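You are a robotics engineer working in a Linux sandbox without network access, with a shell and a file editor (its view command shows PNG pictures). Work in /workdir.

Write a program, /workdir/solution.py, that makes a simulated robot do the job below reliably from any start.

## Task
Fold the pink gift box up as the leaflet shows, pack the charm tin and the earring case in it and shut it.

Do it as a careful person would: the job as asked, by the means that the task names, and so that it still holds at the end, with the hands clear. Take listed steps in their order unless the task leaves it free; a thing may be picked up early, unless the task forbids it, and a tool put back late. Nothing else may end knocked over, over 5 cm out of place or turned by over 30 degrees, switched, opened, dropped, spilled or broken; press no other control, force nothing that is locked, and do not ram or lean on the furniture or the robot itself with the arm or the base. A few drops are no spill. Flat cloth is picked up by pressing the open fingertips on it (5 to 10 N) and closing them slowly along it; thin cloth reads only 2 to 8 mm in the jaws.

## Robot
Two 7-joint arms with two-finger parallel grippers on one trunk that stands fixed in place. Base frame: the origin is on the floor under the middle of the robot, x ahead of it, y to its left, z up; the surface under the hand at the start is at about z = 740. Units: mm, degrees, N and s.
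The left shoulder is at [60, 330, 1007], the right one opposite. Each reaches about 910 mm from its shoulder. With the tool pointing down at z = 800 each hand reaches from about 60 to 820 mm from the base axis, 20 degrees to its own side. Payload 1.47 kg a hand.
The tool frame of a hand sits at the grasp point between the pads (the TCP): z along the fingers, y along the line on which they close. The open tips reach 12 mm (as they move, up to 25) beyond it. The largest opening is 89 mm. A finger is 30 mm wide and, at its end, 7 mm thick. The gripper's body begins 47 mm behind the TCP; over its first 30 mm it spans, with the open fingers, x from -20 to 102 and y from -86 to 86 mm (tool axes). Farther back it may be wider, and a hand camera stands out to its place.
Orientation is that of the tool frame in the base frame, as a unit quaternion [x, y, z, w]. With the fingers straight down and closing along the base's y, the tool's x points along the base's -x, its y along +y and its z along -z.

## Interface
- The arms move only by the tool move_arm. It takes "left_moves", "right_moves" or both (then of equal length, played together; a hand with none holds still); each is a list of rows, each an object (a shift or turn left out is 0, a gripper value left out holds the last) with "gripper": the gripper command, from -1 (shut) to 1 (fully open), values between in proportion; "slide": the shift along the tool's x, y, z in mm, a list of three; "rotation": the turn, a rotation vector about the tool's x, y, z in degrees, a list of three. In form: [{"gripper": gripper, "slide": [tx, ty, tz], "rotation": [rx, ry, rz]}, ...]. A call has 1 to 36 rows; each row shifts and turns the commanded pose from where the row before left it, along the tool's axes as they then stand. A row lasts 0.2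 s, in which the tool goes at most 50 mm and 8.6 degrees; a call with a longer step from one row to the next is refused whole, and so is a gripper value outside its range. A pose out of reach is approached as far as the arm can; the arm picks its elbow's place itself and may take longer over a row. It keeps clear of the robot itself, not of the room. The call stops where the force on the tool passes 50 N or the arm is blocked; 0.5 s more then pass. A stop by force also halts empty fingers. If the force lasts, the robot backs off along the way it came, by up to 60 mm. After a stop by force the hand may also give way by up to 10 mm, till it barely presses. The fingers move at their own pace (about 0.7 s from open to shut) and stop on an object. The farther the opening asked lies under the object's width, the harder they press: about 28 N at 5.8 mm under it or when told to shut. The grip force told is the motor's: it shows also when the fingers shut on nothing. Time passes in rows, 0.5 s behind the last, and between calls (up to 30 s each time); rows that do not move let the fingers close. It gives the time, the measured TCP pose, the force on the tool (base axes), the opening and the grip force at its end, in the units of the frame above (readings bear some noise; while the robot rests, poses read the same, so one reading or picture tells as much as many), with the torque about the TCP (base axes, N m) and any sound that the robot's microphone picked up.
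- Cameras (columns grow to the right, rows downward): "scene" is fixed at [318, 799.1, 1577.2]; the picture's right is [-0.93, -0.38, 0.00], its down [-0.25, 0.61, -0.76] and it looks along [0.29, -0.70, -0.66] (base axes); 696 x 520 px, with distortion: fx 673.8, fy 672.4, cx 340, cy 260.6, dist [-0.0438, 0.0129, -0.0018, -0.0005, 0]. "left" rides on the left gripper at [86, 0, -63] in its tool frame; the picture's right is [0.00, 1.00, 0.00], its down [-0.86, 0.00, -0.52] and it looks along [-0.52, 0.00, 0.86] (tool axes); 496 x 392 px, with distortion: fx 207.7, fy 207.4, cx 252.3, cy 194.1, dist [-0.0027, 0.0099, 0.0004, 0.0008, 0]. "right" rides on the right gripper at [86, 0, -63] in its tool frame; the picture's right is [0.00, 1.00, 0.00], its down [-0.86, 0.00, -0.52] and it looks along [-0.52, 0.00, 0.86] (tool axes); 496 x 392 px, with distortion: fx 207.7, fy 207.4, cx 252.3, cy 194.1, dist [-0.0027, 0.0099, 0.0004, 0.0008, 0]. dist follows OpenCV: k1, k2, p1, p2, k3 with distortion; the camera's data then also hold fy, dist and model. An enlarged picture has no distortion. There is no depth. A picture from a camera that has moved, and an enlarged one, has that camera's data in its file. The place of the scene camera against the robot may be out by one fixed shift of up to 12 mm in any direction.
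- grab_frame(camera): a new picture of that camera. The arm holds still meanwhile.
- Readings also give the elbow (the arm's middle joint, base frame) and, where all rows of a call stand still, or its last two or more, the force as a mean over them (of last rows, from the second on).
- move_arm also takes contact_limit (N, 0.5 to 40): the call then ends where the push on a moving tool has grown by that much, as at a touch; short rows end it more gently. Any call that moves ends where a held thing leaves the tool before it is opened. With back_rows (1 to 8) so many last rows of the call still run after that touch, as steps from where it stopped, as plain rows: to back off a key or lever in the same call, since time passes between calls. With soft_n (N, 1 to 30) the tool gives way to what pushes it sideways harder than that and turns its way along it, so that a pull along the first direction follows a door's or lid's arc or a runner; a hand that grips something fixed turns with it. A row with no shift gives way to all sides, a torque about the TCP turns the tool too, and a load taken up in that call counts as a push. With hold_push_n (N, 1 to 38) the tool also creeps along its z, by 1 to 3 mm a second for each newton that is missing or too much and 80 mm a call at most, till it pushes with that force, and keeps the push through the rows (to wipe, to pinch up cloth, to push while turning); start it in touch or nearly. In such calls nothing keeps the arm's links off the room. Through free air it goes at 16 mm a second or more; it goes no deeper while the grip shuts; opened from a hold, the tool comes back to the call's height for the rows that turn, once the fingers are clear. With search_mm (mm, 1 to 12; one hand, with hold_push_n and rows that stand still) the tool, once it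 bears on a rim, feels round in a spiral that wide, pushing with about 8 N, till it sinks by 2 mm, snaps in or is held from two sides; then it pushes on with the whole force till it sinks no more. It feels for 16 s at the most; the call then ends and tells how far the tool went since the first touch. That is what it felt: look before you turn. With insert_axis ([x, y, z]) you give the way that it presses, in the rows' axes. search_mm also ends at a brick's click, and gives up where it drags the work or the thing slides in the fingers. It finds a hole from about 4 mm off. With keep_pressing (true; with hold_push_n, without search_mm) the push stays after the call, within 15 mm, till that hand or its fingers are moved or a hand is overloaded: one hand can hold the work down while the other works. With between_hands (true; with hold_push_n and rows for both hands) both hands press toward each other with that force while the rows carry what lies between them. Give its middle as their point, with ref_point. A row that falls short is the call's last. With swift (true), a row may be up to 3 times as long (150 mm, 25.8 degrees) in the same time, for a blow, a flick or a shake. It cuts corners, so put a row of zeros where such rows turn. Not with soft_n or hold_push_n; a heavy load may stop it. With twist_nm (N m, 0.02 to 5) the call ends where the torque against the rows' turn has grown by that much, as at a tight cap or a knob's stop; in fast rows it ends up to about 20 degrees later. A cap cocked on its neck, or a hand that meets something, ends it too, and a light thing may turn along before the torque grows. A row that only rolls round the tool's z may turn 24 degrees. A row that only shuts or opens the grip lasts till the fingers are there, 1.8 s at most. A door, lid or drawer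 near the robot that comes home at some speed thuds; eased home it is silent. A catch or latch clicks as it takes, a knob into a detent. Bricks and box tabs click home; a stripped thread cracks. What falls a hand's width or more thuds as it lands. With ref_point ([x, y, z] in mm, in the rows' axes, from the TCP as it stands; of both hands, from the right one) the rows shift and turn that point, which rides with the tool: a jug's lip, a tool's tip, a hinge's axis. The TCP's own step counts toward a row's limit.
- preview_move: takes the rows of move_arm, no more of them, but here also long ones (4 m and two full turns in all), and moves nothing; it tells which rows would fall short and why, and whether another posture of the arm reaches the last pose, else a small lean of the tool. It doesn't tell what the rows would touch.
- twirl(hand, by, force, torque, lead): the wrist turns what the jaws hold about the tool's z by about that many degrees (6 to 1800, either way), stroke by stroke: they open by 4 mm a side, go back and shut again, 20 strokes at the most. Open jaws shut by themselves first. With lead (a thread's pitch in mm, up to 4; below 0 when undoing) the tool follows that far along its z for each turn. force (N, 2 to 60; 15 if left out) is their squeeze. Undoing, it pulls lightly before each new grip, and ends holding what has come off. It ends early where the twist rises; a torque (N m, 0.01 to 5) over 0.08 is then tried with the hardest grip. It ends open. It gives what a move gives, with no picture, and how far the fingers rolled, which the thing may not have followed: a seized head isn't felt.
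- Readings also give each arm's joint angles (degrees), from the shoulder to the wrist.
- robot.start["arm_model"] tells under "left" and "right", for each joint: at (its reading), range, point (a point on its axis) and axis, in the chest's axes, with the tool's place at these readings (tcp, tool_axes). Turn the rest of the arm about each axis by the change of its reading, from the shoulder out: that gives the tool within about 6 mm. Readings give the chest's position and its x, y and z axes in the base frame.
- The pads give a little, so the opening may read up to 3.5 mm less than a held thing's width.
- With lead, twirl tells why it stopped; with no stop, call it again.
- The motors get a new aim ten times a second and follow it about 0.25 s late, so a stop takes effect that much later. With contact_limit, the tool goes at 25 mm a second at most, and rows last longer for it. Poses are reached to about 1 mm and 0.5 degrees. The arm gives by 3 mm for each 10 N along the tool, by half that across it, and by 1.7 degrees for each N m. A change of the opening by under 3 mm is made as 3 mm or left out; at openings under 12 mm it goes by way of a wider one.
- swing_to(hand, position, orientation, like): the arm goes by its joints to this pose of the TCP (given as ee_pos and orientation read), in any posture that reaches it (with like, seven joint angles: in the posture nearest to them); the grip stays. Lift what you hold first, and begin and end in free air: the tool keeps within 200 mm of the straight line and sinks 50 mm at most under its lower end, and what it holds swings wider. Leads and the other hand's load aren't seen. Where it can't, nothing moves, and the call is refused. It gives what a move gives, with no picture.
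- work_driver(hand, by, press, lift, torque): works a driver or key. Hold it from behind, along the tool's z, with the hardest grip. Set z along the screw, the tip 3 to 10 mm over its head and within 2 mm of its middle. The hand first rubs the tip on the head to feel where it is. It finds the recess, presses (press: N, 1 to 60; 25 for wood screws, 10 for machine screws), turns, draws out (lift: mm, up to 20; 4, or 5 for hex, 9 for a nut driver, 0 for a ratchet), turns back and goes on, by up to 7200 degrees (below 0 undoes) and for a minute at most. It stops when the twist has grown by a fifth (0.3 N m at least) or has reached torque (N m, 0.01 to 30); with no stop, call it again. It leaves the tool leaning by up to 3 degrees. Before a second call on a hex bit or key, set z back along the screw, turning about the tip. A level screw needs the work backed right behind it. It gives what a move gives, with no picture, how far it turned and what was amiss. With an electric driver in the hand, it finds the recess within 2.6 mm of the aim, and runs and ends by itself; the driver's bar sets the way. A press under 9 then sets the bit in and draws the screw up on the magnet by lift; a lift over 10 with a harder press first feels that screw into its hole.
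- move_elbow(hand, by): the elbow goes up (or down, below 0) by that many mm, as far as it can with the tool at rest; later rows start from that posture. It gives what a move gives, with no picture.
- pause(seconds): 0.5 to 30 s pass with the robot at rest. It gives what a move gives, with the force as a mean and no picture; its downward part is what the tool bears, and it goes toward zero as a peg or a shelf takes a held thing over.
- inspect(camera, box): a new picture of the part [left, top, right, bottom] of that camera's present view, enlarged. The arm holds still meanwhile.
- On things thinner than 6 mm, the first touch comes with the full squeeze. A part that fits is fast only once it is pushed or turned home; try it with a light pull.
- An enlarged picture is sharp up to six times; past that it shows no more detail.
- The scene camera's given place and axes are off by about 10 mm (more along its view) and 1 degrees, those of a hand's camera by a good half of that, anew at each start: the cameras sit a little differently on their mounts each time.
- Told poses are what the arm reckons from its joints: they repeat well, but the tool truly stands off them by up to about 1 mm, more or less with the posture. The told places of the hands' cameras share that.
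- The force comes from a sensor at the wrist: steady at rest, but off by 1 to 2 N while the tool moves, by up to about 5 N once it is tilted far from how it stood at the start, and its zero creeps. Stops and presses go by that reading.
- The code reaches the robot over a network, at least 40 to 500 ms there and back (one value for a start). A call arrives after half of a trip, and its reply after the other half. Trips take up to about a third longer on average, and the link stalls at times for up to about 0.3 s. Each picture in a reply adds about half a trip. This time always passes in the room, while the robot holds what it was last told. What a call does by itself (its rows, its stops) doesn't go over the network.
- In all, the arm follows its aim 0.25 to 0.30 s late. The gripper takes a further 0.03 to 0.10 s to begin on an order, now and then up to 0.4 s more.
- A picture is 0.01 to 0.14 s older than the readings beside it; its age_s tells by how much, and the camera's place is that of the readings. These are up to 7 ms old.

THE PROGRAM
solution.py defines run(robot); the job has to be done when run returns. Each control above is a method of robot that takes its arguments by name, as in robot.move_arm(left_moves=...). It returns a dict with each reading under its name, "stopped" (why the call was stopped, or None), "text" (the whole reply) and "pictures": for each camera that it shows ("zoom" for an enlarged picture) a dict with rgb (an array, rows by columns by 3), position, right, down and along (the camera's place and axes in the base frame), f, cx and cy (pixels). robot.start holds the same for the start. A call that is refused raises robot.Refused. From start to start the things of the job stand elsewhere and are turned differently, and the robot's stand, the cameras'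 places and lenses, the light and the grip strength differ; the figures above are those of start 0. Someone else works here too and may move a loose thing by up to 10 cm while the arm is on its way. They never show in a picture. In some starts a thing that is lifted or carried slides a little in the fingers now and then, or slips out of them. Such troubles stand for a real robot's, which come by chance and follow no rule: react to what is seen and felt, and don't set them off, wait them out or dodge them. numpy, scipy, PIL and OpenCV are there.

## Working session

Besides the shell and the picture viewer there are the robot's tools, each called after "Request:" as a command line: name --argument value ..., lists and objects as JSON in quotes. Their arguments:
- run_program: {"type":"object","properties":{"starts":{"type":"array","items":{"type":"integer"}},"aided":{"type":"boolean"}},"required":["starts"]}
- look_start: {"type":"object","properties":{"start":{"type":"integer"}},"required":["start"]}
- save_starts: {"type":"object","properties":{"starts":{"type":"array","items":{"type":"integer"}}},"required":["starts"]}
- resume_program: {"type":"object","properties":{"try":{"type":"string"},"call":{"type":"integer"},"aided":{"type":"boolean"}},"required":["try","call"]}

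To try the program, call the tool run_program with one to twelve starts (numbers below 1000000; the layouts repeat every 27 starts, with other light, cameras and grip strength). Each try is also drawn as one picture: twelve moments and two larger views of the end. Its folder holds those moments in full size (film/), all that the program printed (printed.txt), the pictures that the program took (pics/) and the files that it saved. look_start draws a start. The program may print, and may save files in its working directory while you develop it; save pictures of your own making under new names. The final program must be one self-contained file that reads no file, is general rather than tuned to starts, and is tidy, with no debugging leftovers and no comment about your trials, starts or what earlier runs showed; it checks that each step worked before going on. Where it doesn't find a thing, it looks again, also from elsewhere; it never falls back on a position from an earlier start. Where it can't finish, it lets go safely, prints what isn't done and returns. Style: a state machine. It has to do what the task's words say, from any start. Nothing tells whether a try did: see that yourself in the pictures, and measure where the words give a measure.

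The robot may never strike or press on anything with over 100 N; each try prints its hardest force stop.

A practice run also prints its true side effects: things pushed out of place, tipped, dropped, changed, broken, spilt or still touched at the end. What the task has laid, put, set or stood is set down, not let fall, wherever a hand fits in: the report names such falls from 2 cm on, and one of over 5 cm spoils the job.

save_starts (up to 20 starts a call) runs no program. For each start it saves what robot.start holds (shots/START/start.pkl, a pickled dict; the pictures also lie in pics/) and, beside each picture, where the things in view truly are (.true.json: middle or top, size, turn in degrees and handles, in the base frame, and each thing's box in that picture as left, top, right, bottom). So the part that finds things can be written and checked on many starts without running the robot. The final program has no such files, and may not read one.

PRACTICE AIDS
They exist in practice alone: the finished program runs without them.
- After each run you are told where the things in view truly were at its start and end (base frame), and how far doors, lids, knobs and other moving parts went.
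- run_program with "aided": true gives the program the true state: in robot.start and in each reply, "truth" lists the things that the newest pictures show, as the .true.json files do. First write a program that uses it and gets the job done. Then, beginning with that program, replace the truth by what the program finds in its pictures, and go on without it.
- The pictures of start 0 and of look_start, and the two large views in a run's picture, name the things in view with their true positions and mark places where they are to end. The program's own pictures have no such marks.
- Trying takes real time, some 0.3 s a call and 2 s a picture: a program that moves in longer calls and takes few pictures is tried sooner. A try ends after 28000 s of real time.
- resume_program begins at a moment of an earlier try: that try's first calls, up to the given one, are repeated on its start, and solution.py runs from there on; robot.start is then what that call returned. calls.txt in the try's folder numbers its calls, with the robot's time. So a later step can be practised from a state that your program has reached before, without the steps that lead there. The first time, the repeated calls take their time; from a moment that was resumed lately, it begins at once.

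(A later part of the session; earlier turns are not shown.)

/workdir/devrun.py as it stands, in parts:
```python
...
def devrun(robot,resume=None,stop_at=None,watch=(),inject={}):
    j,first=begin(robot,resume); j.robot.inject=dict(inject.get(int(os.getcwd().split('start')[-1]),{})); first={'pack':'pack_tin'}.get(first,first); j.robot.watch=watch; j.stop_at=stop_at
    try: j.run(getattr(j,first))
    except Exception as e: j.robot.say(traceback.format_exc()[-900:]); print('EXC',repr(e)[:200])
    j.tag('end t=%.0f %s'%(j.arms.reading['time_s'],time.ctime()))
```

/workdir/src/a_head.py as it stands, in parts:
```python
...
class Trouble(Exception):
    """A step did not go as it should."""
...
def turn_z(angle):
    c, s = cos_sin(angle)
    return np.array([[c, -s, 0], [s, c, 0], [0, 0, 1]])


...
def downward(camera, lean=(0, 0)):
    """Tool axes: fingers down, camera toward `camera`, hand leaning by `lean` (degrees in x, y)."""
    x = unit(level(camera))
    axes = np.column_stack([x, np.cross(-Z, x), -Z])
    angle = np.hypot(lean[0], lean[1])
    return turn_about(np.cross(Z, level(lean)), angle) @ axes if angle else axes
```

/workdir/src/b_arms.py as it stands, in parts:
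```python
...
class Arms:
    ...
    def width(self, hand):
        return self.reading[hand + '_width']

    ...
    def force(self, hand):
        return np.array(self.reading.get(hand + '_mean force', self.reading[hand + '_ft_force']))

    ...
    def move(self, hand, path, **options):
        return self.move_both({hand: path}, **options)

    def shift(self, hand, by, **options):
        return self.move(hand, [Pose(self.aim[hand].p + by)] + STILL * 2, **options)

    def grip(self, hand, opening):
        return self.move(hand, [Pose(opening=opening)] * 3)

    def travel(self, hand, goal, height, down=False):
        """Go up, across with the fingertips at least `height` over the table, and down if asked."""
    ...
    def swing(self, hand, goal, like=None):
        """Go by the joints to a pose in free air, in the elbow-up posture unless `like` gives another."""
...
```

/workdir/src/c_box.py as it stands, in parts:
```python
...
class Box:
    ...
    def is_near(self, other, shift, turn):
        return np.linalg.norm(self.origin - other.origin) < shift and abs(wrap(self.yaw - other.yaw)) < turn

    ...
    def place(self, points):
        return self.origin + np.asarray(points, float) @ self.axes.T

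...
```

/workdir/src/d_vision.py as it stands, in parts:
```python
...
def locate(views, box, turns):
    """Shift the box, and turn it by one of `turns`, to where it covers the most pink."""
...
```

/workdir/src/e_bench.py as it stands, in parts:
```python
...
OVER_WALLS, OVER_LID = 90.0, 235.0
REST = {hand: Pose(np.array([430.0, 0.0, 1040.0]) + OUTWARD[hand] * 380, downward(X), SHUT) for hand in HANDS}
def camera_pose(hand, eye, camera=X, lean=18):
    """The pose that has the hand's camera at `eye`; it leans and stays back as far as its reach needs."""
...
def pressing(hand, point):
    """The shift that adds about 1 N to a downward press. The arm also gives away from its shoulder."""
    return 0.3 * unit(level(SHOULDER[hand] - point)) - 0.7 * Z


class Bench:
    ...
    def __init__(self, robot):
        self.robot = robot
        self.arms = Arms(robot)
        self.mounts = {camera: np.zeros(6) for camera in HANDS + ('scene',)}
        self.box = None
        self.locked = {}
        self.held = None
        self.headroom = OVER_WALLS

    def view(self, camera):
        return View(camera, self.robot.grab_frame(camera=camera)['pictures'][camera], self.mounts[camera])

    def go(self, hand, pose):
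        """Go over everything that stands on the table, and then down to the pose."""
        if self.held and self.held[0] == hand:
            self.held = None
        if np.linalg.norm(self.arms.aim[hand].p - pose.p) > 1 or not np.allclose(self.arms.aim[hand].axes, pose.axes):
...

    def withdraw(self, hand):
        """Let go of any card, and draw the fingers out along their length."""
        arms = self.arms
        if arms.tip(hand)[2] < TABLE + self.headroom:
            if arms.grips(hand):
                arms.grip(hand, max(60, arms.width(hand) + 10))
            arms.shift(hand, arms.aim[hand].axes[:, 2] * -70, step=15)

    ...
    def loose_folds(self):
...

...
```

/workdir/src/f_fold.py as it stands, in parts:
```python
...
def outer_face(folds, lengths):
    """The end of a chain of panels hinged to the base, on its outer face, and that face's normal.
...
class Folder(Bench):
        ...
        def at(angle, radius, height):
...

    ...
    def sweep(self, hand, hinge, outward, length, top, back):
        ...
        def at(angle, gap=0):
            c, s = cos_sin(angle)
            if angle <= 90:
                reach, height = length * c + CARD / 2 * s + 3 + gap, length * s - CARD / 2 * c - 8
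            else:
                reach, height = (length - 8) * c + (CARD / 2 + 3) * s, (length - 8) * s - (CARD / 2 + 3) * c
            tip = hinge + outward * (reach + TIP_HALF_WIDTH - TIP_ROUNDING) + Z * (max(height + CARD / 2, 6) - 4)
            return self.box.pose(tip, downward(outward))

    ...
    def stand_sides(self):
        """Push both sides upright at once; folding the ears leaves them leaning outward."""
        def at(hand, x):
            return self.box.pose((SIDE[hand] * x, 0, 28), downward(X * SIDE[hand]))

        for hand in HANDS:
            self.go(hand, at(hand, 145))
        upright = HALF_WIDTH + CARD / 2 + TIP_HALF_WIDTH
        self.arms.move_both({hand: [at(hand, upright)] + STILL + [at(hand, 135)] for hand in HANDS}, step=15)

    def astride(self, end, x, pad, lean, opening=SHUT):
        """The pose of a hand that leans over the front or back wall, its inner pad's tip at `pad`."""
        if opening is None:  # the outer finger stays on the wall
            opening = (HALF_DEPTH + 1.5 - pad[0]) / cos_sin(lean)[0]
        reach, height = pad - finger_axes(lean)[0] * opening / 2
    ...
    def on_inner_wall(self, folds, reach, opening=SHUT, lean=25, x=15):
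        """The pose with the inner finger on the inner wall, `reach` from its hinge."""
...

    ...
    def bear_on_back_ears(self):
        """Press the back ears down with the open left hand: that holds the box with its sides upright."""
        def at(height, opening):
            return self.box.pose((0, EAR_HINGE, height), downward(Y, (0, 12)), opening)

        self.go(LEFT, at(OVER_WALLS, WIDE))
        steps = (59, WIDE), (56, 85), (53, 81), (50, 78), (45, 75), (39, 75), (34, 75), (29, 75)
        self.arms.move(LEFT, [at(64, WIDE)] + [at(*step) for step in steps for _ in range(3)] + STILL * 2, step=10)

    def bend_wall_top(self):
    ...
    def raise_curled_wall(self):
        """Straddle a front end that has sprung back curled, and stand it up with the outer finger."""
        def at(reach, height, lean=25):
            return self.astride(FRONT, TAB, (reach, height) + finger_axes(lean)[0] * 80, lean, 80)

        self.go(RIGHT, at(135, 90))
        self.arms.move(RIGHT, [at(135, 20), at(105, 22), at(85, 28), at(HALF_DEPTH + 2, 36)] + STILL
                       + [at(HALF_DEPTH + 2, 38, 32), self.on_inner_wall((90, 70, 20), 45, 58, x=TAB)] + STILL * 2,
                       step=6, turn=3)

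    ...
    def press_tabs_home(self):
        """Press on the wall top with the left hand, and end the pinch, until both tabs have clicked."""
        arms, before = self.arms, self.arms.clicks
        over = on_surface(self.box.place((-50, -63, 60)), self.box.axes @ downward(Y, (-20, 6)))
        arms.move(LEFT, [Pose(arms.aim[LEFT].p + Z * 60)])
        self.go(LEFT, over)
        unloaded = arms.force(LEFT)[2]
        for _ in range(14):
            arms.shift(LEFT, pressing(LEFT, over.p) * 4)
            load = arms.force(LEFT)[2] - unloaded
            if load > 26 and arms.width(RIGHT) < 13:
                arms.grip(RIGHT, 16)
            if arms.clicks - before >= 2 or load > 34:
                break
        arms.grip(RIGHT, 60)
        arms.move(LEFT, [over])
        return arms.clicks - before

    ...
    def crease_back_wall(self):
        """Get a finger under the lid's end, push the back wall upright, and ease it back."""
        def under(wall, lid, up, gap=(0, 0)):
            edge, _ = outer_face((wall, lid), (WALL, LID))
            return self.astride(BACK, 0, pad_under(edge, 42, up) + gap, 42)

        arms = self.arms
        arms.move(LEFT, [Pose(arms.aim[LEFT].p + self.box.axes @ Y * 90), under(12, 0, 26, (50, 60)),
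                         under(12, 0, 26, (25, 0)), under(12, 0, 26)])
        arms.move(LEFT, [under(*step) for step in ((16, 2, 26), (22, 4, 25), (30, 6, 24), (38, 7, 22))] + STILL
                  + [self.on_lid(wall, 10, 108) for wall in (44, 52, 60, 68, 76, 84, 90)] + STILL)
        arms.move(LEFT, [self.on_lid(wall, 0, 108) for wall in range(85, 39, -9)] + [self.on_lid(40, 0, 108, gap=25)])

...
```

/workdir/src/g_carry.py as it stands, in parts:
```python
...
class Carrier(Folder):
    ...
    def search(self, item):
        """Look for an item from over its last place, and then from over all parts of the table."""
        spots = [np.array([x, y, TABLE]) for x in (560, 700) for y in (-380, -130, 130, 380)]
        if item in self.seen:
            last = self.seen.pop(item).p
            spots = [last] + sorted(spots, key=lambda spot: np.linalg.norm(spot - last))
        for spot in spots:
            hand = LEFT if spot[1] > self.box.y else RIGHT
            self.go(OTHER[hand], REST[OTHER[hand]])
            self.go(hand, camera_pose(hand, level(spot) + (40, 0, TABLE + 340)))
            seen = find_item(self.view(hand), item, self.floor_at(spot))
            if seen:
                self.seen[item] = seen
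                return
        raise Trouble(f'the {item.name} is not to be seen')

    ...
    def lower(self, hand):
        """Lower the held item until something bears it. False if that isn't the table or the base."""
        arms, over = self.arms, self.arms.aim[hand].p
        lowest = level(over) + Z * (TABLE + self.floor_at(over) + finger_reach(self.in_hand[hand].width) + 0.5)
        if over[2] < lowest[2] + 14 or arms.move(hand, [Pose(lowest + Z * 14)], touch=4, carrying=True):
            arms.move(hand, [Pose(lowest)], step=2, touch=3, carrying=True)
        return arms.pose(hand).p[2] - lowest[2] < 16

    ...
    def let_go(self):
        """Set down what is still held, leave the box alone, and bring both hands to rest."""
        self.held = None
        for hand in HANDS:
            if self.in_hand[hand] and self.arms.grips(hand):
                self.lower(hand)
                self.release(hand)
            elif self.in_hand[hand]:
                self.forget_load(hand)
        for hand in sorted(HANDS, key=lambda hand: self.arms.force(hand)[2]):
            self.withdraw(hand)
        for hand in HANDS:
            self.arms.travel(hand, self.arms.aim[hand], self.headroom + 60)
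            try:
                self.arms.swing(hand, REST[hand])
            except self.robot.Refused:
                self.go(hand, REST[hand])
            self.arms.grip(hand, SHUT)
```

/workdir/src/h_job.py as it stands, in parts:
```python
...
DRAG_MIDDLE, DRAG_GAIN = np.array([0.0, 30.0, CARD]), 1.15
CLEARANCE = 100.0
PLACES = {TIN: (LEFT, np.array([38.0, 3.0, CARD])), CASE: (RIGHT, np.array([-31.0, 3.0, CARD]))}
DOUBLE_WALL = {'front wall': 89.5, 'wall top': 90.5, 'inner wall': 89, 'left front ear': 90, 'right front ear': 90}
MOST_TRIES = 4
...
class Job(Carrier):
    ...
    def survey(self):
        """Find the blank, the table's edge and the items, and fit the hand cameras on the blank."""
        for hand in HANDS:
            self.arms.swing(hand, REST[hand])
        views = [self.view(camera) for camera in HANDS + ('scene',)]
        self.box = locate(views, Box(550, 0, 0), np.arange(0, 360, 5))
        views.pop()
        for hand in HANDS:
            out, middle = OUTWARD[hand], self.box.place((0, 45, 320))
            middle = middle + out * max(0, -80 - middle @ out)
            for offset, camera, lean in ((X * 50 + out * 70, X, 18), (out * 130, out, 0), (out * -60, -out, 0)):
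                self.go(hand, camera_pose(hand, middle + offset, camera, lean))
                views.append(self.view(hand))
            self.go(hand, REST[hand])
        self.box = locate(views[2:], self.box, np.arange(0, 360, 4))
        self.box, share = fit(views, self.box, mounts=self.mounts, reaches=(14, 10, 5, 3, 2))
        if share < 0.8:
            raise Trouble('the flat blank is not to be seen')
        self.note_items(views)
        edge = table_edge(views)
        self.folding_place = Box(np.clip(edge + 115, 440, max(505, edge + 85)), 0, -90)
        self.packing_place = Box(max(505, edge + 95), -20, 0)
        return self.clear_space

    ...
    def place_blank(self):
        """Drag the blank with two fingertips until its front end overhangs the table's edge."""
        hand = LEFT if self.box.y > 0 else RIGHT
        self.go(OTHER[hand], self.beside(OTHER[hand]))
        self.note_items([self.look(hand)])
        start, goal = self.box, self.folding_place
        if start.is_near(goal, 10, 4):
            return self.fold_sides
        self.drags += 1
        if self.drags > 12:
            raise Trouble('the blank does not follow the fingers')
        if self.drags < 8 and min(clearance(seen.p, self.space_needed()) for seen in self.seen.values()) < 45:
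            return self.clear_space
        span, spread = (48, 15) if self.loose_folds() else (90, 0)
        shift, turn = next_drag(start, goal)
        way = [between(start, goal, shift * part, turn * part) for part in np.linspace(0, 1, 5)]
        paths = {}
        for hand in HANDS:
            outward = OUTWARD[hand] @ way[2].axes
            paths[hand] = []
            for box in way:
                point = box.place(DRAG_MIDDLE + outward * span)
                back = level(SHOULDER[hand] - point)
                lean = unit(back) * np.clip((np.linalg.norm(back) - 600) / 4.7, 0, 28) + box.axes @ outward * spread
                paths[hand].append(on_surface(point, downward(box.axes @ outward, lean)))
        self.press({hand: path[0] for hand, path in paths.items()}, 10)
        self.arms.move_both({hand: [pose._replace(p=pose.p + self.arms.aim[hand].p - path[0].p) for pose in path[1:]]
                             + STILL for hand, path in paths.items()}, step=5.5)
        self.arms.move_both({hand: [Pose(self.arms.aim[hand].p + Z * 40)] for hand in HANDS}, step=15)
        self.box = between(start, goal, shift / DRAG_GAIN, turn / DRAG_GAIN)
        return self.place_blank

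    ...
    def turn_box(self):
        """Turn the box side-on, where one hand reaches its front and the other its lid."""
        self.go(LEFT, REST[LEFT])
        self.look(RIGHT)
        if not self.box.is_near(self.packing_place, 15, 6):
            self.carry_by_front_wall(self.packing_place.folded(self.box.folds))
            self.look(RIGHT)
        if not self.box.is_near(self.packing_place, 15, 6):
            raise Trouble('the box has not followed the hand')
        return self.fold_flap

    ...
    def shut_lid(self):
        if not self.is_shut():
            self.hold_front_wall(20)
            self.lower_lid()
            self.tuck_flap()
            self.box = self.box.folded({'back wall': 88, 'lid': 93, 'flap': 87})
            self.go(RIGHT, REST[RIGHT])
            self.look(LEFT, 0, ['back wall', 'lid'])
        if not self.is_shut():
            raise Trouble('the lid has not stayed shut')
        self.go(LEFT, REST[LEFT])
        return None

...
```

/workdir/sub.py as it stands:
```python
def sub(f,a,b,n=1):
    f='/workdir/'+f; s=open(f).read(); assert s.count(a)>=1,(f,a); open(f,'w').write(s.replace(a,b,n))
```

View /workdir/my/ev.png

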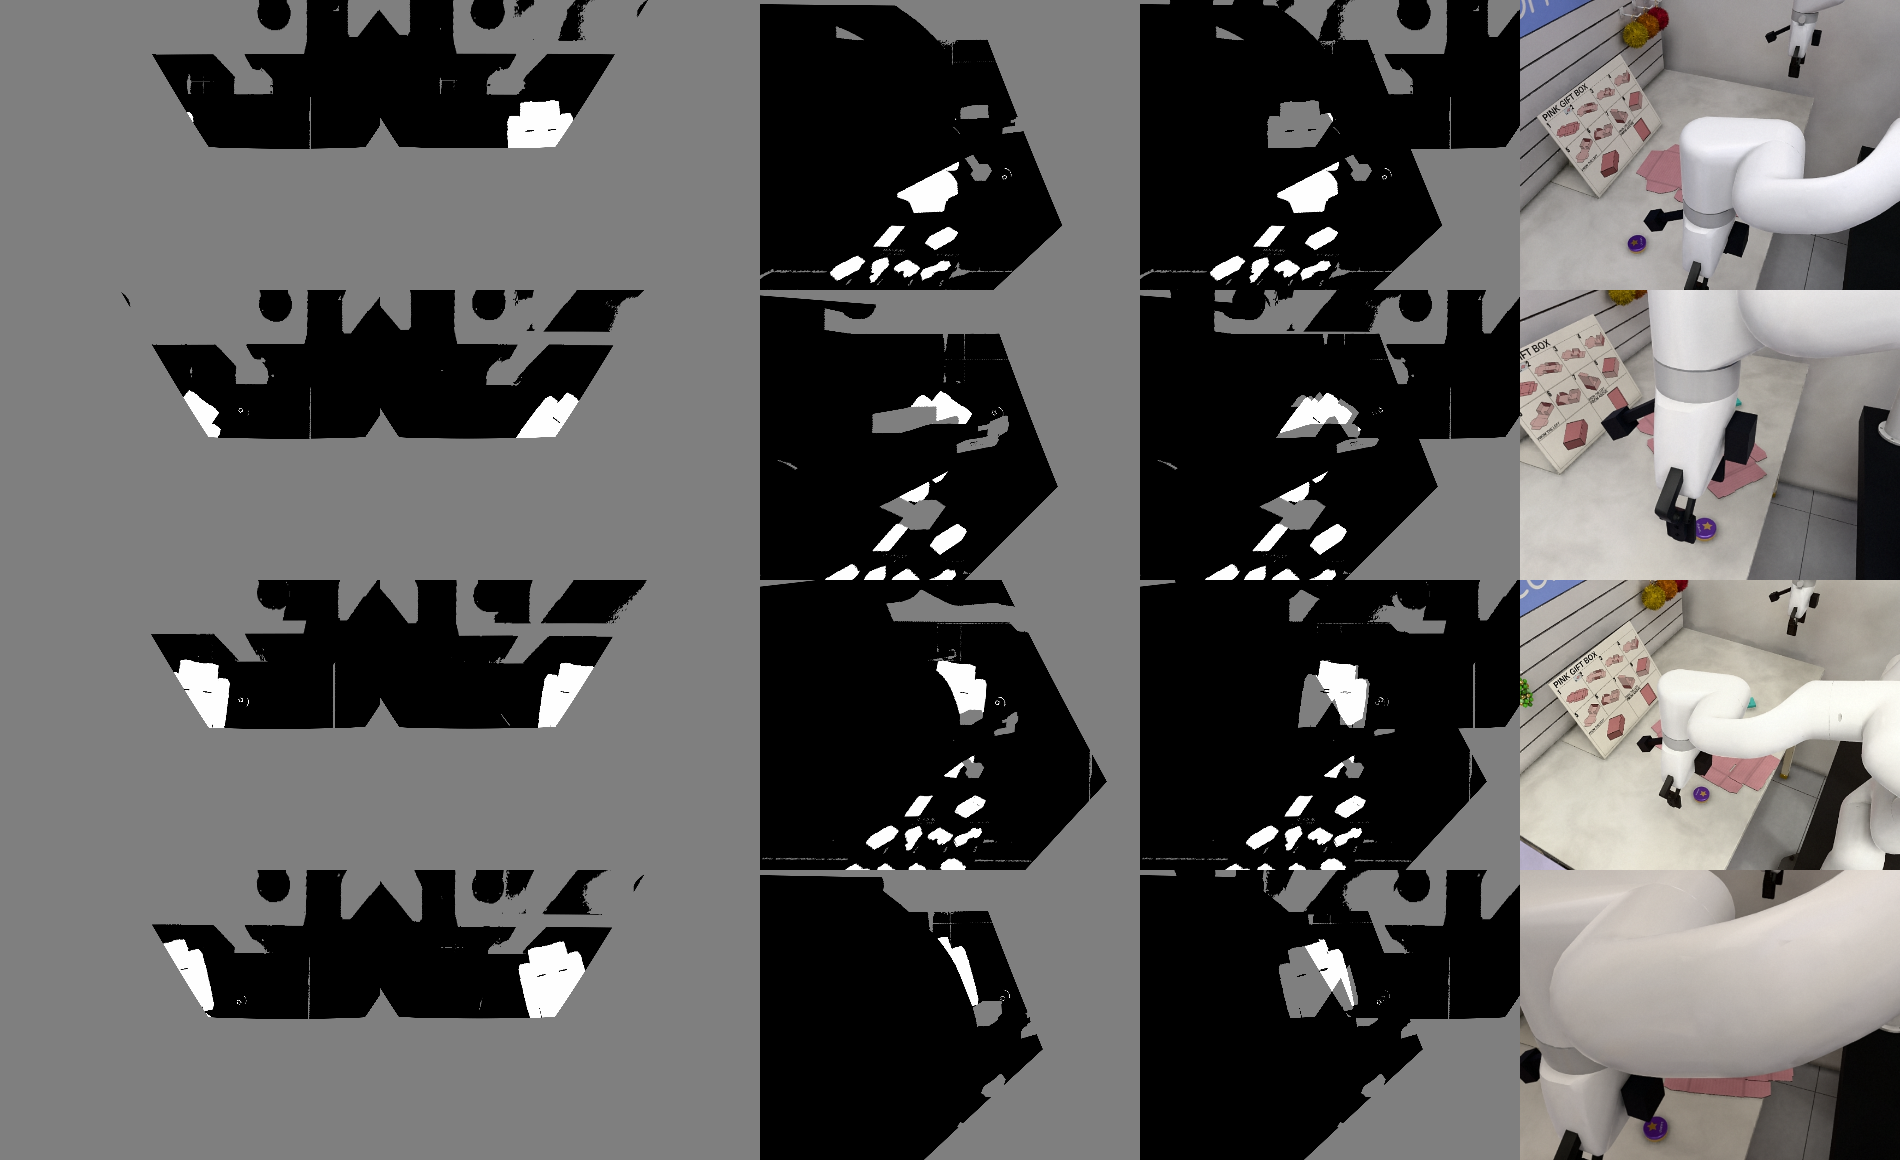

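```bash
cd /workdir; cp -r src src_ctx6; cat > p1.py <<'E'
from sub import sub
# rest
sub('src/e_bench.py','''    def withdraw(self, hand):''','''    def rest(self, hand):
        """Bring a hand out of the way. It goes by its joints, which also unwinds the elbow."""
        arms = self.arms
        if self.held and self.held[0] == hand:
            self.held = None
        if np.linalg.norm(arms.aim[hand].p - REST[hand].p) > 5:
            arms.travel(hand, arms.aim[hand], self.headroom + 60)
            try:
                arms.swing(hand, REST[hand])
            except self.robot.Refused:
                self.go(hand, REST[hand])

    def withdraw(self, hand):''')
sub('src/e_bench.py',"for camera in HANDS + ('scene',)}","for camera in HANDS}")
sub('src/g_carry.py','''            self.arms.travel(hand, self.arms.aim[hand], self.headroom + 60)
            try:
                self.arms.swing(hand, REST[hand])
            except self.robot.Refused:
                self.go(hand, REST[hand])
            self.arms.grip(hand, SHUT)''','''            self.rest(hand)''')
sub('src/g_carry.py','self.go(OTHER[hand], REST[OTHER[hand]])','self.rest(OTHER[hand])')
sub('src/g_carry.py','lowest[2] < 16','lowest[2] < 19')
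sub('src/h_job.py','self.go(OTHER[hand], REST[OTHER[hand]])','self.rest(OTHER[hand])')
sub('src/h_job.py','self.go(LEFT, REST[LEFT])','self.rest(LEFT)',9)
sub('src/h_job.py','self.go(RIGHT, REST[RIGHT])','self.rest(RIGHT)',9)
sub('src/h_job.py','''        for hand in HANDS:
            self.arms.swing(hand, REST[hand])
        views = [self.view(camera) for camera in HANDS + ('scene',)]
        self.box = locate(views, Box(550, 0, 0), np.arange(0, 360, 5))
        views.pop()
        for hand in HANDS:
            out, middle = OUTWARD[hand], self.box.place((0, 45, 320))
            middle = middle + out * max(0, -80 - middle @ out)
''','''        views = []
        for hand in HANDS:
            self.arms.swing(hand, REST[hand])
            views.append(self.view(hand))
        for hand in HANDS:
            self.go(hand, camera_pose(hand, OVERVIEW + OUTWARD[hand] * 190))
            views.append(self.view(hand))
        self.box = locate(views, Box(550, 0, 0), np.arange(0, 360, 5))
        if abs(self.box.y) > 400 or self.box.x > 800:
            raise Trouble('no blank lies within reach')
        for hand in HANDS:
            self.rest(OTHER[hand])
            out, middle = OUTWARD[hand], self.box.place((0, 45, 320))
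            middle = middle + out * max(0, -80 - middle @ out)
''')
sub('src/h_job.py','''                views.append(self.view(hand))
            self.go(hand, REST[hand])
        self.box = locate(views[2:], self.box, np.arange(0, 360, 4))
        self.box, share = fit(views, self.box, mounts=self.mounts, reaches=(14, 10, 5, 3, 2))
        if share < 0.8:
''','''                views.append(self.view(hand))
        self.rest(RIGHT)
        self.box = locate(views[2:], self.box, np.arange(0, 360, 4))
        self.box, _ = fit(views, self.box, mounts=self.mounts, reaches=(14, 10, 5, 3, 2))
        if min(fit([view for view in views if view.camera == hand], self.box, reaches=(2,))[1] for hand in HANDS) < 0.8:
''')
sub('src/h_job.py','self.go(hand, REST[hand])','self.rest(hand)',9)
sub('src/h_job.py','CLEARANCE = 100.0\n','CLEARANCE = 100.0\nOVERVIEW = np.array([640.0, 0.0, TABLE + 340])\n')
# drags
sub('src/h_job.py','''        if start.is_near(goal, 10, 4):
            return self.fold_sides
        self.drags += 1
        if self.drags > 12:
            raise''','''        slack = np.clip(self.drags - 4, 0, 4)
        if start.is_near(goal, 10 + slack, 4 + slack):
            self.drags = 0
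            return self.fold_sides
        self.drags += 1
        if self.drags % 14 == 0:
            raise''')
sub('src/h_job.py',"span, spread = (48, 15) if self.loose_folds() else (90, 0)","span, spread, ahead = (48, 15, 0) if self.loose_folds() else (115, 0, 45)")
sub('src/h_job.py',"downward(box.axes @ outward, lean)))","downward(turn_z(ahead * SIDE[hand]) @ box.axes @ outward, lean)))")
# roll
sub('src/f_fold.py','''        steps = (59, WIDE), (56, 85), (53, 81), (50, 78), (45, 75), (39, 75), (34, 75), (29, 75)
        self.arms.move(LEFT, [at(64, WIDE)] + [at(*step) for step in steps for _ in range(3)] + STILL * 2, step=10)
''','''        arms.move(LEFT, [at(70, WIDE)] + STILL * 2, step=10)
        unloaded = arms.force(LEFT)[2]
        steps = (59, WIDE), (56, 85), (53, 81), (50, 78), (45, 75), (39, 75), (34, 75), (29, 75)
        arms.move(LEFT, [at(*step) for step in steps for _ in range(3)] + STILL * 2, step=10)
        for height in (25, 21, 18):
            if arms.force(LEFT)[2] - unloaded < 9:
                arms.move(LEFT, [at(height, 75)] + STILL * 2)
''')
sub('src/f_fold.py','''        self.go(LEFT, at(OVER_WALLS, WIDE))
''','''        arms = self.arms
        self.go(LEFT, at(OVER_WALLS, WIDE))
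''')
sub('src/f_fold.py','''        self.arms.move(RIGHT, [at(135, 20), at(105, 22), at(85, 28), at(HALF_DEPTH + 2, 36)] + STILL
                       + [at(HALF_DEPTH + 2, 38, 32), self.on_inner_wall((90, 70, 20), 45, 58, x=TAB)] + STILL * 2,
                       step=6, turn=3)''','''        arc = [at(*outer_face([angle], [WALL - 8])[0]) for angle in (35, 45, 55, 65, 75, 83, 89)]
        self.arms.move(RIGHT, [at(135, 20)] + arc + STILL + [at(HALF_DEPTH + 2, 42, 32)]
                       + [self.on_inner_wall((90, 70, 20), 45, 58, x=TAB)] + STILL * 2, step=6, turn=3)''')
sub('src/f_fold.py','''        for _ in range(14):
            arms.shift(LEFT, pressing(LEFT, over.p) * 4)
            load = arms.force(LEFT)[2] - unloaded
            if load > 26 and arms.width(RIGHT) < 13:
                arms.grip(RIGHT, 16)
            if arms.clicks - before >= 2 or load > 34:
                break
''','''        for _ in range(18):
            arms.shift(LEFT, pressing(LEFT, over.p) * 4)
            load = arms.force(LEFT)[2] - unloaded
            if load > 14 and arms.width(RIGHT) < 13:
                arms.move(RIGHT, [Pose(arms.aim[RIGHT].p - self.box.axes @ Y * 4.5, opening=16)] + STILL * 2)
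            if load > 35:
                break
''')
sub('src/f_fold.py','"""Press on the wall top with the left hand, and end the pinch, until both tabs have clicked."""','"""Press the wall top down with the left hand while the right holds the tabs over their slots."""')
sub('src/f_fold.py',"length * s - CARD / 2 * c - 8\n","length * s - CARD / 2 * c - max(8, 20 - angle / 7.5)\n")
E
python p1.py; grep -n "REST" src/*.py; grep -n "def sweep" -A18 src/f_fold.py | head -24; grep -h "bear_on_back_ears" logs/03[1-9].txt logs/04[0-2].txt | cut -c1-110
```

```text
src/e_bench.py:7:REST = {hand: Pose(np.array([430.0, 0.0, 1040.0]) + OUTWARD[hand] * 380, downward(X), SHUT) for hand in HANDS}
src/e_bench.py:60:        if np.linalg.norm(arms.aim[hand].p - REST[hand].p) > 5:
src/e_bench.py:63:                arms.swing(hand, REST[hand])
src/e_bench.py:65:                self.go(hand, REST[hand])
src/h_job.py:58:            self.arms.swing(hand, REST[hand])
69:    def sweep(self, hand, hinge, outward, length, top, back):
70-        """Push a raised panel over to `top` degrees with the fingers' narrow side and ease it back."""
71-        def at(angle, gap=0):
72-            c, s = cos_sin(angle)
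73-            if angle <= 90:
74-                reach, height = length * c + CARD / 2 * s + 3 + gap, length * s - CARD / 2 * c - max(8, 20 - angle / 7.5)
75-            else:
76-                reach, height = (length - 8) * c + (CARD / 2 + 3) * s, (length - 8) * s - (CARD / 2 + 3) * c
77-            tip = hinge + outward * (reach + TIP_HALF_WIDTH - TIP_ROUNDING) + Z * (max(height + CARD / 2, 6) - 4)
78-            return self.box.pose(tip, downward(outward))
79-
80-        start = at(15, 8)
81-        self.arms.move(hand, [start._replace(p=start.p + Z * height) for height in (40, 20, 6, 0)]
82-                       + [at(15, 4), at(15), at(18), at(21), at(25)]
83-                       + [at(angle) for angle in np.linspace(30, top, int((top - 30) / 7) + 1)] + STILL)
84-        self.arms.move(hand, [at(angle) for angle in np.linspace(top, back, 6)] + [at(back, 8)])
85-
86:    def sweep_ear(self, hand, end, top):
87-        """Push an ear round its upright hinge to `top` degrees, ease it back, and leave it."""
88-        side = SIDE[hand]
89-
90-        def at(angle, gap=0, radius=42):
91-            c, s = cos_sin(angle)
92-            along, normal = np.array([-side * s, end * c, 0]), np.array([side * c, end * s, 0])
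138 bear_on_back_ears l[-2.2 66.8 39.5] F[-3.2 -0.4 15.6] oF[-0.1  1.   0.6] w78.0 | true [444.0, 1.0, 743.0] 
160 bear_on_back_ears l[ 0.6 65.8 35.2] F[0.2 0.7 9.9] oF[-0.1  0.9  0.9] w78.0 | true [443.0, 1.0, 741.0] -90
217 bear_on_back_ears l[ 4.  64.5 39.2] F[ 0.7  0.4 10.2] oF[-0.4  0.5  0.7] w77.5 | true [449.0, 0.0, 741.0] 
207 bear_on_back_ears l[-2.7 67.1 38.2] F[-2.2 -0.1 12.7] oF[ 0.5 -0.3  0.6] w78.7 | true [494.0, 4.0, 741.0] 
190 bear_on_back_ears l[-1.4 65.8 31.4] F[-0.2  0.5  9.9] oF[ 0.6 -1.3 -0.8] w77.5 | true [443.0, -2.0, 741.0]
137 bear_on_back_ears l[ 3.3 64.  38.6] F[ 2.3  0.2 12.1] oF[ 0.3  0.6 -0.4] w77.4 | true [490.0, 1.0, 741.0] 
162 bear_on_back_ears l[ 4.9 64.2 38.2] F[ 4.1 -0.4 12.5] oF[ 0.4  0.1 -0.4] w77.1 | true [489.0, 6.0, 741.0] 
148 bear_on_back_ears l[ 2.7 65.3 37.8] F[ 0.1 -1.3 10.3] oF[ 0.4 -0.5  0.1] w77.9 | true [443.0, 3.0, 741.0] 
169 bear_on_back_ears l[ 3.4 67.3 38.8] F[ 1.4 -1.8 14.1] oF[ 0.3 -0.4  0. ] w78.9 | true [440.0, 3.0, 743.0] 
206 bear_on_back_ears l[ 0.2 67.4 40.4] F[-1.2 -2.3 16.8] oF[-0.1 -0.2  0.3] w79.2 | true [447.0, 7.0, 743.0] 
245 bear_on_back_ears l[ 3.9 65.4 38.2] F[ 1.9 -1.1 12. ] oF[ 0.4 -0.3  0.2] w78.5 | true [452.0, 11.0, 741.0]
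113 bear_on_back_ears l[ 3.7 64.1 38.9] F[ 1.9 -0.2 13.1] oF[ 0.1 -0.4 -0. ] w78.5 | true [443.0, -5.0, 741.0]
139 bear_on_back_ears l[ 2.9 64.5 39.3] F[ 0.2  0.  11.4] oF[ 0.1 -0.1 -0.1] w78.0 | true [443.0, -1.0, 742.0]
152 bear_on_back_ears l[ 4.2 63.5 38.8] F[ 1.  -0.5 12.3] oF[-0.2 -0.  -0.3] w78.5 | true [443.0, -3.0, 741.0]
145 bear_on_back_ears l[ 3.5 66.9 39.2] F[ 1.7  0.7 11.3] oF[0.1 0.3 0.1] w77.6 | true [494.0, -3.0, 741.0] -8
170 bear_on_back_ears l[ 0.1 64.9 33.7] F[0.2 0.8 8.1] oF[-0.5  0.   0.4] w77.2 | true [492.0, -3.0, 741.0] -8
128 bear_on_back_ears l[-0.  63.8 35.2] F[ 0.   0.2 10.7] oF[ 0.1 -0.1  0.3] w78.1 | true [496.0, -5.0, 741.0]
126 bear_on_back_ears l[-0.9 66.4 35.8] F[0.  0.5 8. ] oF[0.3 0.1 0.3] w78.8 | true [490.0, -2.0, 741.0] -92.0
165 bear_on_back_ears l[ 4.1 66.  37.3] F[ 3.4  0.2 12.8] oF[ 0.3 -0.   0.3] w79.2 | true [496.0, -1.0, 741.0]
195 bear_on_back_ears l[ 0.8 65.6 35.3] F[1.5 1.  6.7] oF[0.2 0.  0.3] w78.0 | true [507.0, -2.0, 741.0] -91.0
243 bear_on_back_ears l[ 3.6 64.  39.7] F[0.3 0.3 9.7] oF[0.2 0.2 0.2] w78.8 | true [492.0, 0.0, 741.0] -90.0 
```

```bash
cd /workdir; cat > solution.py <<'E'
exec(open('/workdir/devrun.py').read())
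INJ={10:{'pinch_inner_wall':2},13:{'bend_wall_top':2},15:{'pinch_inner_wall':1}}
def run(robot): devrun(robot,inject=INJ,watch=['raise_curled_wall','press_tabs_home'])
E
cat src/[a-h]_*.py > /tmp/all.py; python -m pyflakes /tmp/all.py 2>&1 | head; python -c "import ast;ast.parse(open('/tmp/all.py').read())"
```

```text
python3.13: No module named pyflakes
```

Request:
run_program --starts '[12,14,15,19,20,23,24,26,4,10,13,7]' --aided true

```text
start 12: the program ran to its end; ended at 811 s after 314 calls; force stops 0; side effects: none; picture: runs/063_start12/film.png
truly, at the start (base frame, mm): pink gift box middle [576.0, -115.0, 741.0], turned -87.0 degrees; charm tin middle [709.0, 208.0, 748.0], turned -56.0 degrees; pink gift box inside top [578.0, -115.0, 743.0], turned -87.0 degrees; earring case middle [617.0, -404.0, 748.0], turned -59.0 degrees; capsule sign middle [690.0, 610.0, 788.0], turned -90.0 degrees; sign rest middle [690.0, 610.0, 751.0], turned -90.0 degrees; pink gift box right front ear middle [489.0, -226.0, 741.0], turned to -0.0 degrees (shut 90.0, open 0.0); pink gift box right side middle [581.0, -222.0, 741.0], turned to -0.0 degrees (shut 90.0, open 0.0); pink gift box inner wall middle [427.0, -122.0, 741.0], turned to -0.0 degrees (shut 90.0, open 0.0); pink gift box wall top middle [455.0, -120.0, 741.0], turned to -0.0 degrees (shut 90.0, open 0.0); pink gift box front wall middle [484.0, -119.0, 741.0], turned to -0.0 degrees (shut 90.0, open 0.0); pink gift box right back ear middle [673.0, -218.0, 741.0], turned to 0.0 degrees (shut 90.0, open 0.0); pink gift box left front ear middle [479.0, -12.0, 741.0], turned to -0.0 degrees (shut 90.0, open 0.0); pink gift box back wall middle [669.0, -111.0, 741.0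], turned to -0.0 degrees (shut 90.0, open 0.0)
truly, at the end (base frame, mm): pink gift box inside top [507.0, -23.0, 743.0], turned 0.0 degrees; pink gift box wall top middle [507.0, -88.0, 793.0], turned to 90.0 degrees (shut 90.0, open 0.0); pink gift box front wall middle [507.0, -91.0, 767.0], turned to 89.4 degrees (shut 90.0, open 0.0); pink gift box inner wall middle [507.0, -84.0, 767.0], turned to 89.2 degrees (shut 90.0, open 0.0); pink gift box lid flap middle [507.0, -80.0, 771.0], turned to 87.9 degrees (shut 90.0, open 0.0); pink gift box back wall middle [507.0, 43.0, 767.0], turned to 88.1 degrees (shut 90.0, open 0.0); pink gift box lid middle [507.0, -18.0, 792.0], turned to 91.9 degrees (shut 90.0, open 0.0); pink gift box left side middle [425.0, -24.0, 767.0], turned to 89.2 degrees (shut 90.0, open 0.0)
truly, parts that move: pink gift box right front ear turns from 90 (shut) to 0 (open) degrees: -0 at the start, -0.6 to 154.8 on the way, 89.6 at the end; pink gift box right side turns from 90 (shut) to 0 (open) degrees: -0 at the start, -0 to 134.5 on the way, 89.2 at the end; pink gift box inner wall turns from 90 (shut) to 0 (open) degrees: -0 at the start, -0 to 110.8 on the way, 89.2 at the end; pink gift box wall top turns from 90 (shut) to 0 (open) degrees: -0 at the start, -0 to 92.2 on the way, 90 at the end; pink gift box front wall turns from 90 (shut) to 0 (open) degrees: -0 at the start, -0 to 90.5 on the way, 89.4 at the end; pink gift box right back ear turns from 90 (shut) to 0 (open) degrees: 0 at the start, -0.6 to 172 on the way, 89.5 at the end; pink gift box left front ear turns from 90 (shut) to 0 (open) degrees: -0 at the start, -0.5 to 154 on the way, 89.6 at the end; pink gift box back wall turns from 90 (shut) to 0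 (open) degrees: -0 at the start, -0.7 to 90.5 on the way, 88.1 at the end
log 053
Trouble in packing the charm tin: the charm tin is not in the fingers

start 14: the program ran to its end; ended at 783 s after 306 calls; force stops 0; side effects: none; picture: runs/063_start14/film.png
truly, at the start (base frame, mm): pink gift box middle [548.0, 218.0, 741.0], turned -151.0 degrees; charm tin middle [729.0, 436.0, 748.0], turned -84.0 degrees; pink gift box inside top [549.0, 216.0, 743.0], turned -151.0 degrees; earring case middle [643.0, -162.0, 748.0], turned 108.0 degrees; pink gift box inner wall middle [475.0, 349.0, 741.0], turned to -0.0 degrees (shut 90.0, open 0.0); pink gift box wall top middle [489.0, 324.0, 741.0], turned to -0.0 degrees (shut 90.0, open 0.0); pink gift box front wall middle [503.0, 298.0, 741.0], turned to -0.0 degrees (shut 90.0, open 0.0); pink gift box left front ear middle [597.0, 351.0, 741.0], turned to -0.0 degrees (shut 90.0, open 0.0); pink gift box right front ear middle [410.0, 246.0, 741.0], turned to -0.0 degrees (shut 90.0, open 0.0); pink gift box left side middle [642.0, 270.0, 741.0], turned to -0.0 degrees (shut 90.0, open 0.0); pink gift box right side middle [455.0, 166.0, 741.0], turned to -0.0 degrees (shut 90.0, open 0.0); pink gift box back wall middle [593.0, 137.0, 741.0], turned to -0.0 degrees (shut 90.0, open 0.0); pink gift box left back ear middle [687.0, 190.0, 741.0], turned to 0.0 degrees (shut 90.0, open 0.0); pink gift box right back ear middle [500.0, 86.0, 741.0], turned to 0.0 degrees (shut 90.0, open 0.0); pink gift box lid middle [636.0, 61.0, 741.0], turned to -0.0 degrees (shut 90.0, open 0.0); pink gift box left lid wing middle [721.0, 106.0, 741.0], turned to 0.0 degrees (shut 90.0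, open 0.0)
truly, at the end (base frame, mm): pink gift box inside top [504.0, -24.0, 743.0], turned 0.0 degrees; pink gift box wall top middle [504.0, -89.0, 792.0], turned to 91.0 degrees (shut 90.0, open 0.0); pink gift box front wall middle [504.0, -93.0, 767.0], turned to 89.4 degrees (shut 90.0, open 0.0); pink gift box lid flap middle [504.0, -81.0, 772.0], turned to 87.5 degrees (shut 90.0, open 0.0); pink gift box inner wall middle [504.0, -86.0, 767.0], turned to 88.2 degrees (shut 90.0, open 0.0); pink gift box back wall middle [505.0, 42.0, 767.0], turned to 87.5 degrees (shut 90.0, open 0.0); pink gift box lid middle [504.0, -19.0, 793.0], turned to 92.1 degrees (shut 90.0, open 0.0); pink gift box left lid wing middle [428.0, -22.0, 774.0], turned to 91.5 degrees (shut 90.0, open 0.0); pink gift box left side middle [423.0, -26.0, 767.0], turned to 89.3 degrees (shut 90.0, open 0.0)
truly, parts that move: pink gift box inner wall turns from 90 (shut) to 0 (open) degrees: -0 at the start, -0 to 110 on the way, 88.2 at the end; pink gift box wall top turns from 90 (shut) to 0 (open) degrees: -0 at the start, -0 to 93.1 on the way, 91 at the end; pink gift box front wall turns from 90 (shut) to 0 (open) degrees: -0 at the start, -0 to 90.5 on the way, 89.4 at the end; pink gift box left front ear turns from 90 (shut) to 0 (open) degrees: -0 at the start, -0.6 to 154.4 on the way, 89.6 at the end; pink gift box right front ear turns from 90 (shut) to 0 (open) degrees: -0 at the start, -1.1 to 158.5 on the way, 89.6 at the end; pink gift box left side turns from 90 (shut) to 0 (open) degrees: -0 at the start, -0 to 134.5 on the way, 89.3 at the end; pink gift box right side turns from 90 (shut) to 0 (open) degrees: -0 at the start, -0.1 to 134.7 on the way, 89.3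 at the end; pink gift box back wall turns from 90 (shut) to 0 (open) degrees: -0 at the start, -0.6 to 90.5 on the way, 87.5 at the end
log 054
Trouble in packing the earring case: a finger came down on the earring case

start 15: the program ran to its end; ended at 455 s after 191 calls; force stops 0; side effects: none; picture: runs/063_start15/film.png
truly, at the start (base frame, mm): pink gift box middle [503.0, 45.0, 741.0], turned -117.0 degrees; charm tin middle [514.0, 266.0, 748.0], turned -28.0 degrees; pink gift box inside top [505.0, 45.0, 743.0], turned -117.0 degrees; earring case middle [449.0, -184.0, 748.0], turned -95.0 degrees; pink gift box right side middle [455.0, -50.0, 741.0], turned to -0.0 degrees (shut 90.0, open 0.0); pink gift box right back ear middle [537.0, -91.0, 741.0], turned to 0.0 degrees (shut 90.0, open 0.0); pink gift box right front ear middle [373.0, -8.0, 741.0], turned to -0.0 degrees (shut 90.0, open 0.0); pink gift box left front ear middle [469.0, 183.0, 741.0], turned to -0.0 degrees (shut 90.0, open 0.0); pink gift box inner wall middle [370.0, 113.0, 741.0], turned to -0.0 degrees (shut 90.0, open 0.0); pink gift box wall top middle [395.0, 100.0, 741.0], turned to -0.0 degrees (shut 90.0, open 0.0); pink gift box right lid wing middle [623.0, -122.0, 741.0], turned to 0.0 degrees (shut 90.0, open 0.0); pink gift box front wall middle [421.0, 87.0, 741.0], turned to -0.0 degrees (shut 90.0, open 0.0); pink gift box back wall middle [586.0, 4.0, 741.0], turned to -0.0 degrees (shut 90.0, open 0.0); pink gift box left side middle [552.0, 141.0, 741.0], turned to -0.0 degrees (shut 90.0, open 0.0); pink gift box lid middle [663.0, -35.0, 741.0], turned to -0.0 degrees (shut 90.0, open 0.0); pink gift box left back ear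 middle [634.0, 100.0, 741.0], turned to 0.0 degrees (shut 90.0, open 0.0)
truly, at the end (base frame, mm): pink gift box middle [448.0, 4.0, 741.0], turned -94.0 degrees; charm tin middle [552.0, 380.0, 748.0], turned -29.0 degrees; pink gift box inside top [450.0, 4.0, 743.0], turned -94.0 degrees; earring case middle [506.0, -336.0, 748.0], turned -95.0 degrees; pink gift box left side middle [454.0, 93.0, 766.0], turned to 72.2 degrees (shut 90.0, open 0.0); pink gift box right side middle [442.0, -86.0, 766.0], turned to 72.1 degrees (shut 90.0, open 0.0); pink gift box left front ear middle [383.0, 70.0, 775.0], turned to 79.0 degrees (shut 90.0, open 0.0); pink gift box right back ear middle [507.0, -62.0, 775.0], turned to 91.0 degrees (shut 90.0, open 0.0); pink gift box left back ear middle [515.0, 62.0, 775.0], turned to 90.0 degrees (shut 90.0, open 0.0); pink gift box right front ear middle [376.0, -54.0, 775.0], turned to 80.0 degrees (shut 90.0, open 0.0); pink gift box right lid wing middle [624.0, -104.0, 742.0], turned to 0.0 degrees (shut 90.0, open 0.0)
truly, parts that move: pink gift box right side turns from 90 (shut) to 0 (open) degrees: -0 at the start, -0 to 134.8 on the way, 72.1 at the end; pink gift box right back ear turns from 90 (shut) to 0 (open) degrees: 0 at the start, -1 to 172 on the way, 91 at the end; pink gift box right front ear turns from 90 (shut) to 0 (open) degrees: -0 at the start, -1 to 153.7 on the way, 80 at the end; pink gift box left front ear turns from 90 (shut) to 0 (open) degrees: -0 at the start, -1.8 to 151.6 on the way, 79 at the end; pink gift box inner wall turns from 90 (shut) to 0 (open) degrees: -0 at the start, -0 to -0 on the way, -0 at the end; pink gift box wall top turns from 90 (shut) to 0 (open) degrees: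 -0 at the start, -0 to -0 on the way, -0 at the end; pink gift box right lid wing turns from 90 (shut) to 0 (open) degrees: 0 at the start, 0 to 0 on the way, 0 at the end; pink gift box front wall turns from 90 (shut) to 0 (open) degrees: -0 at the start, -0 to -0 on the way, 0 at the end
log 043
Trouble in locking the front wall: the front end does not overhang the table
Trouble in locking the front wall: the front end does not overhang the table
Trouble in locking the front wall: the front end does not overhang the table
Trouble in locking the front wall: the front end does not overhang the table
Not done: locking the front wall; folding the lid's wings; turning the box; folding the flap; raising the back wall; packing the charm tin; packing the earring case; shutting the lid

start 19: the program ran to its end; ended at 859 s after 329 calls; force stops 0; side effects: none; picture: runs/063_start19/film.png
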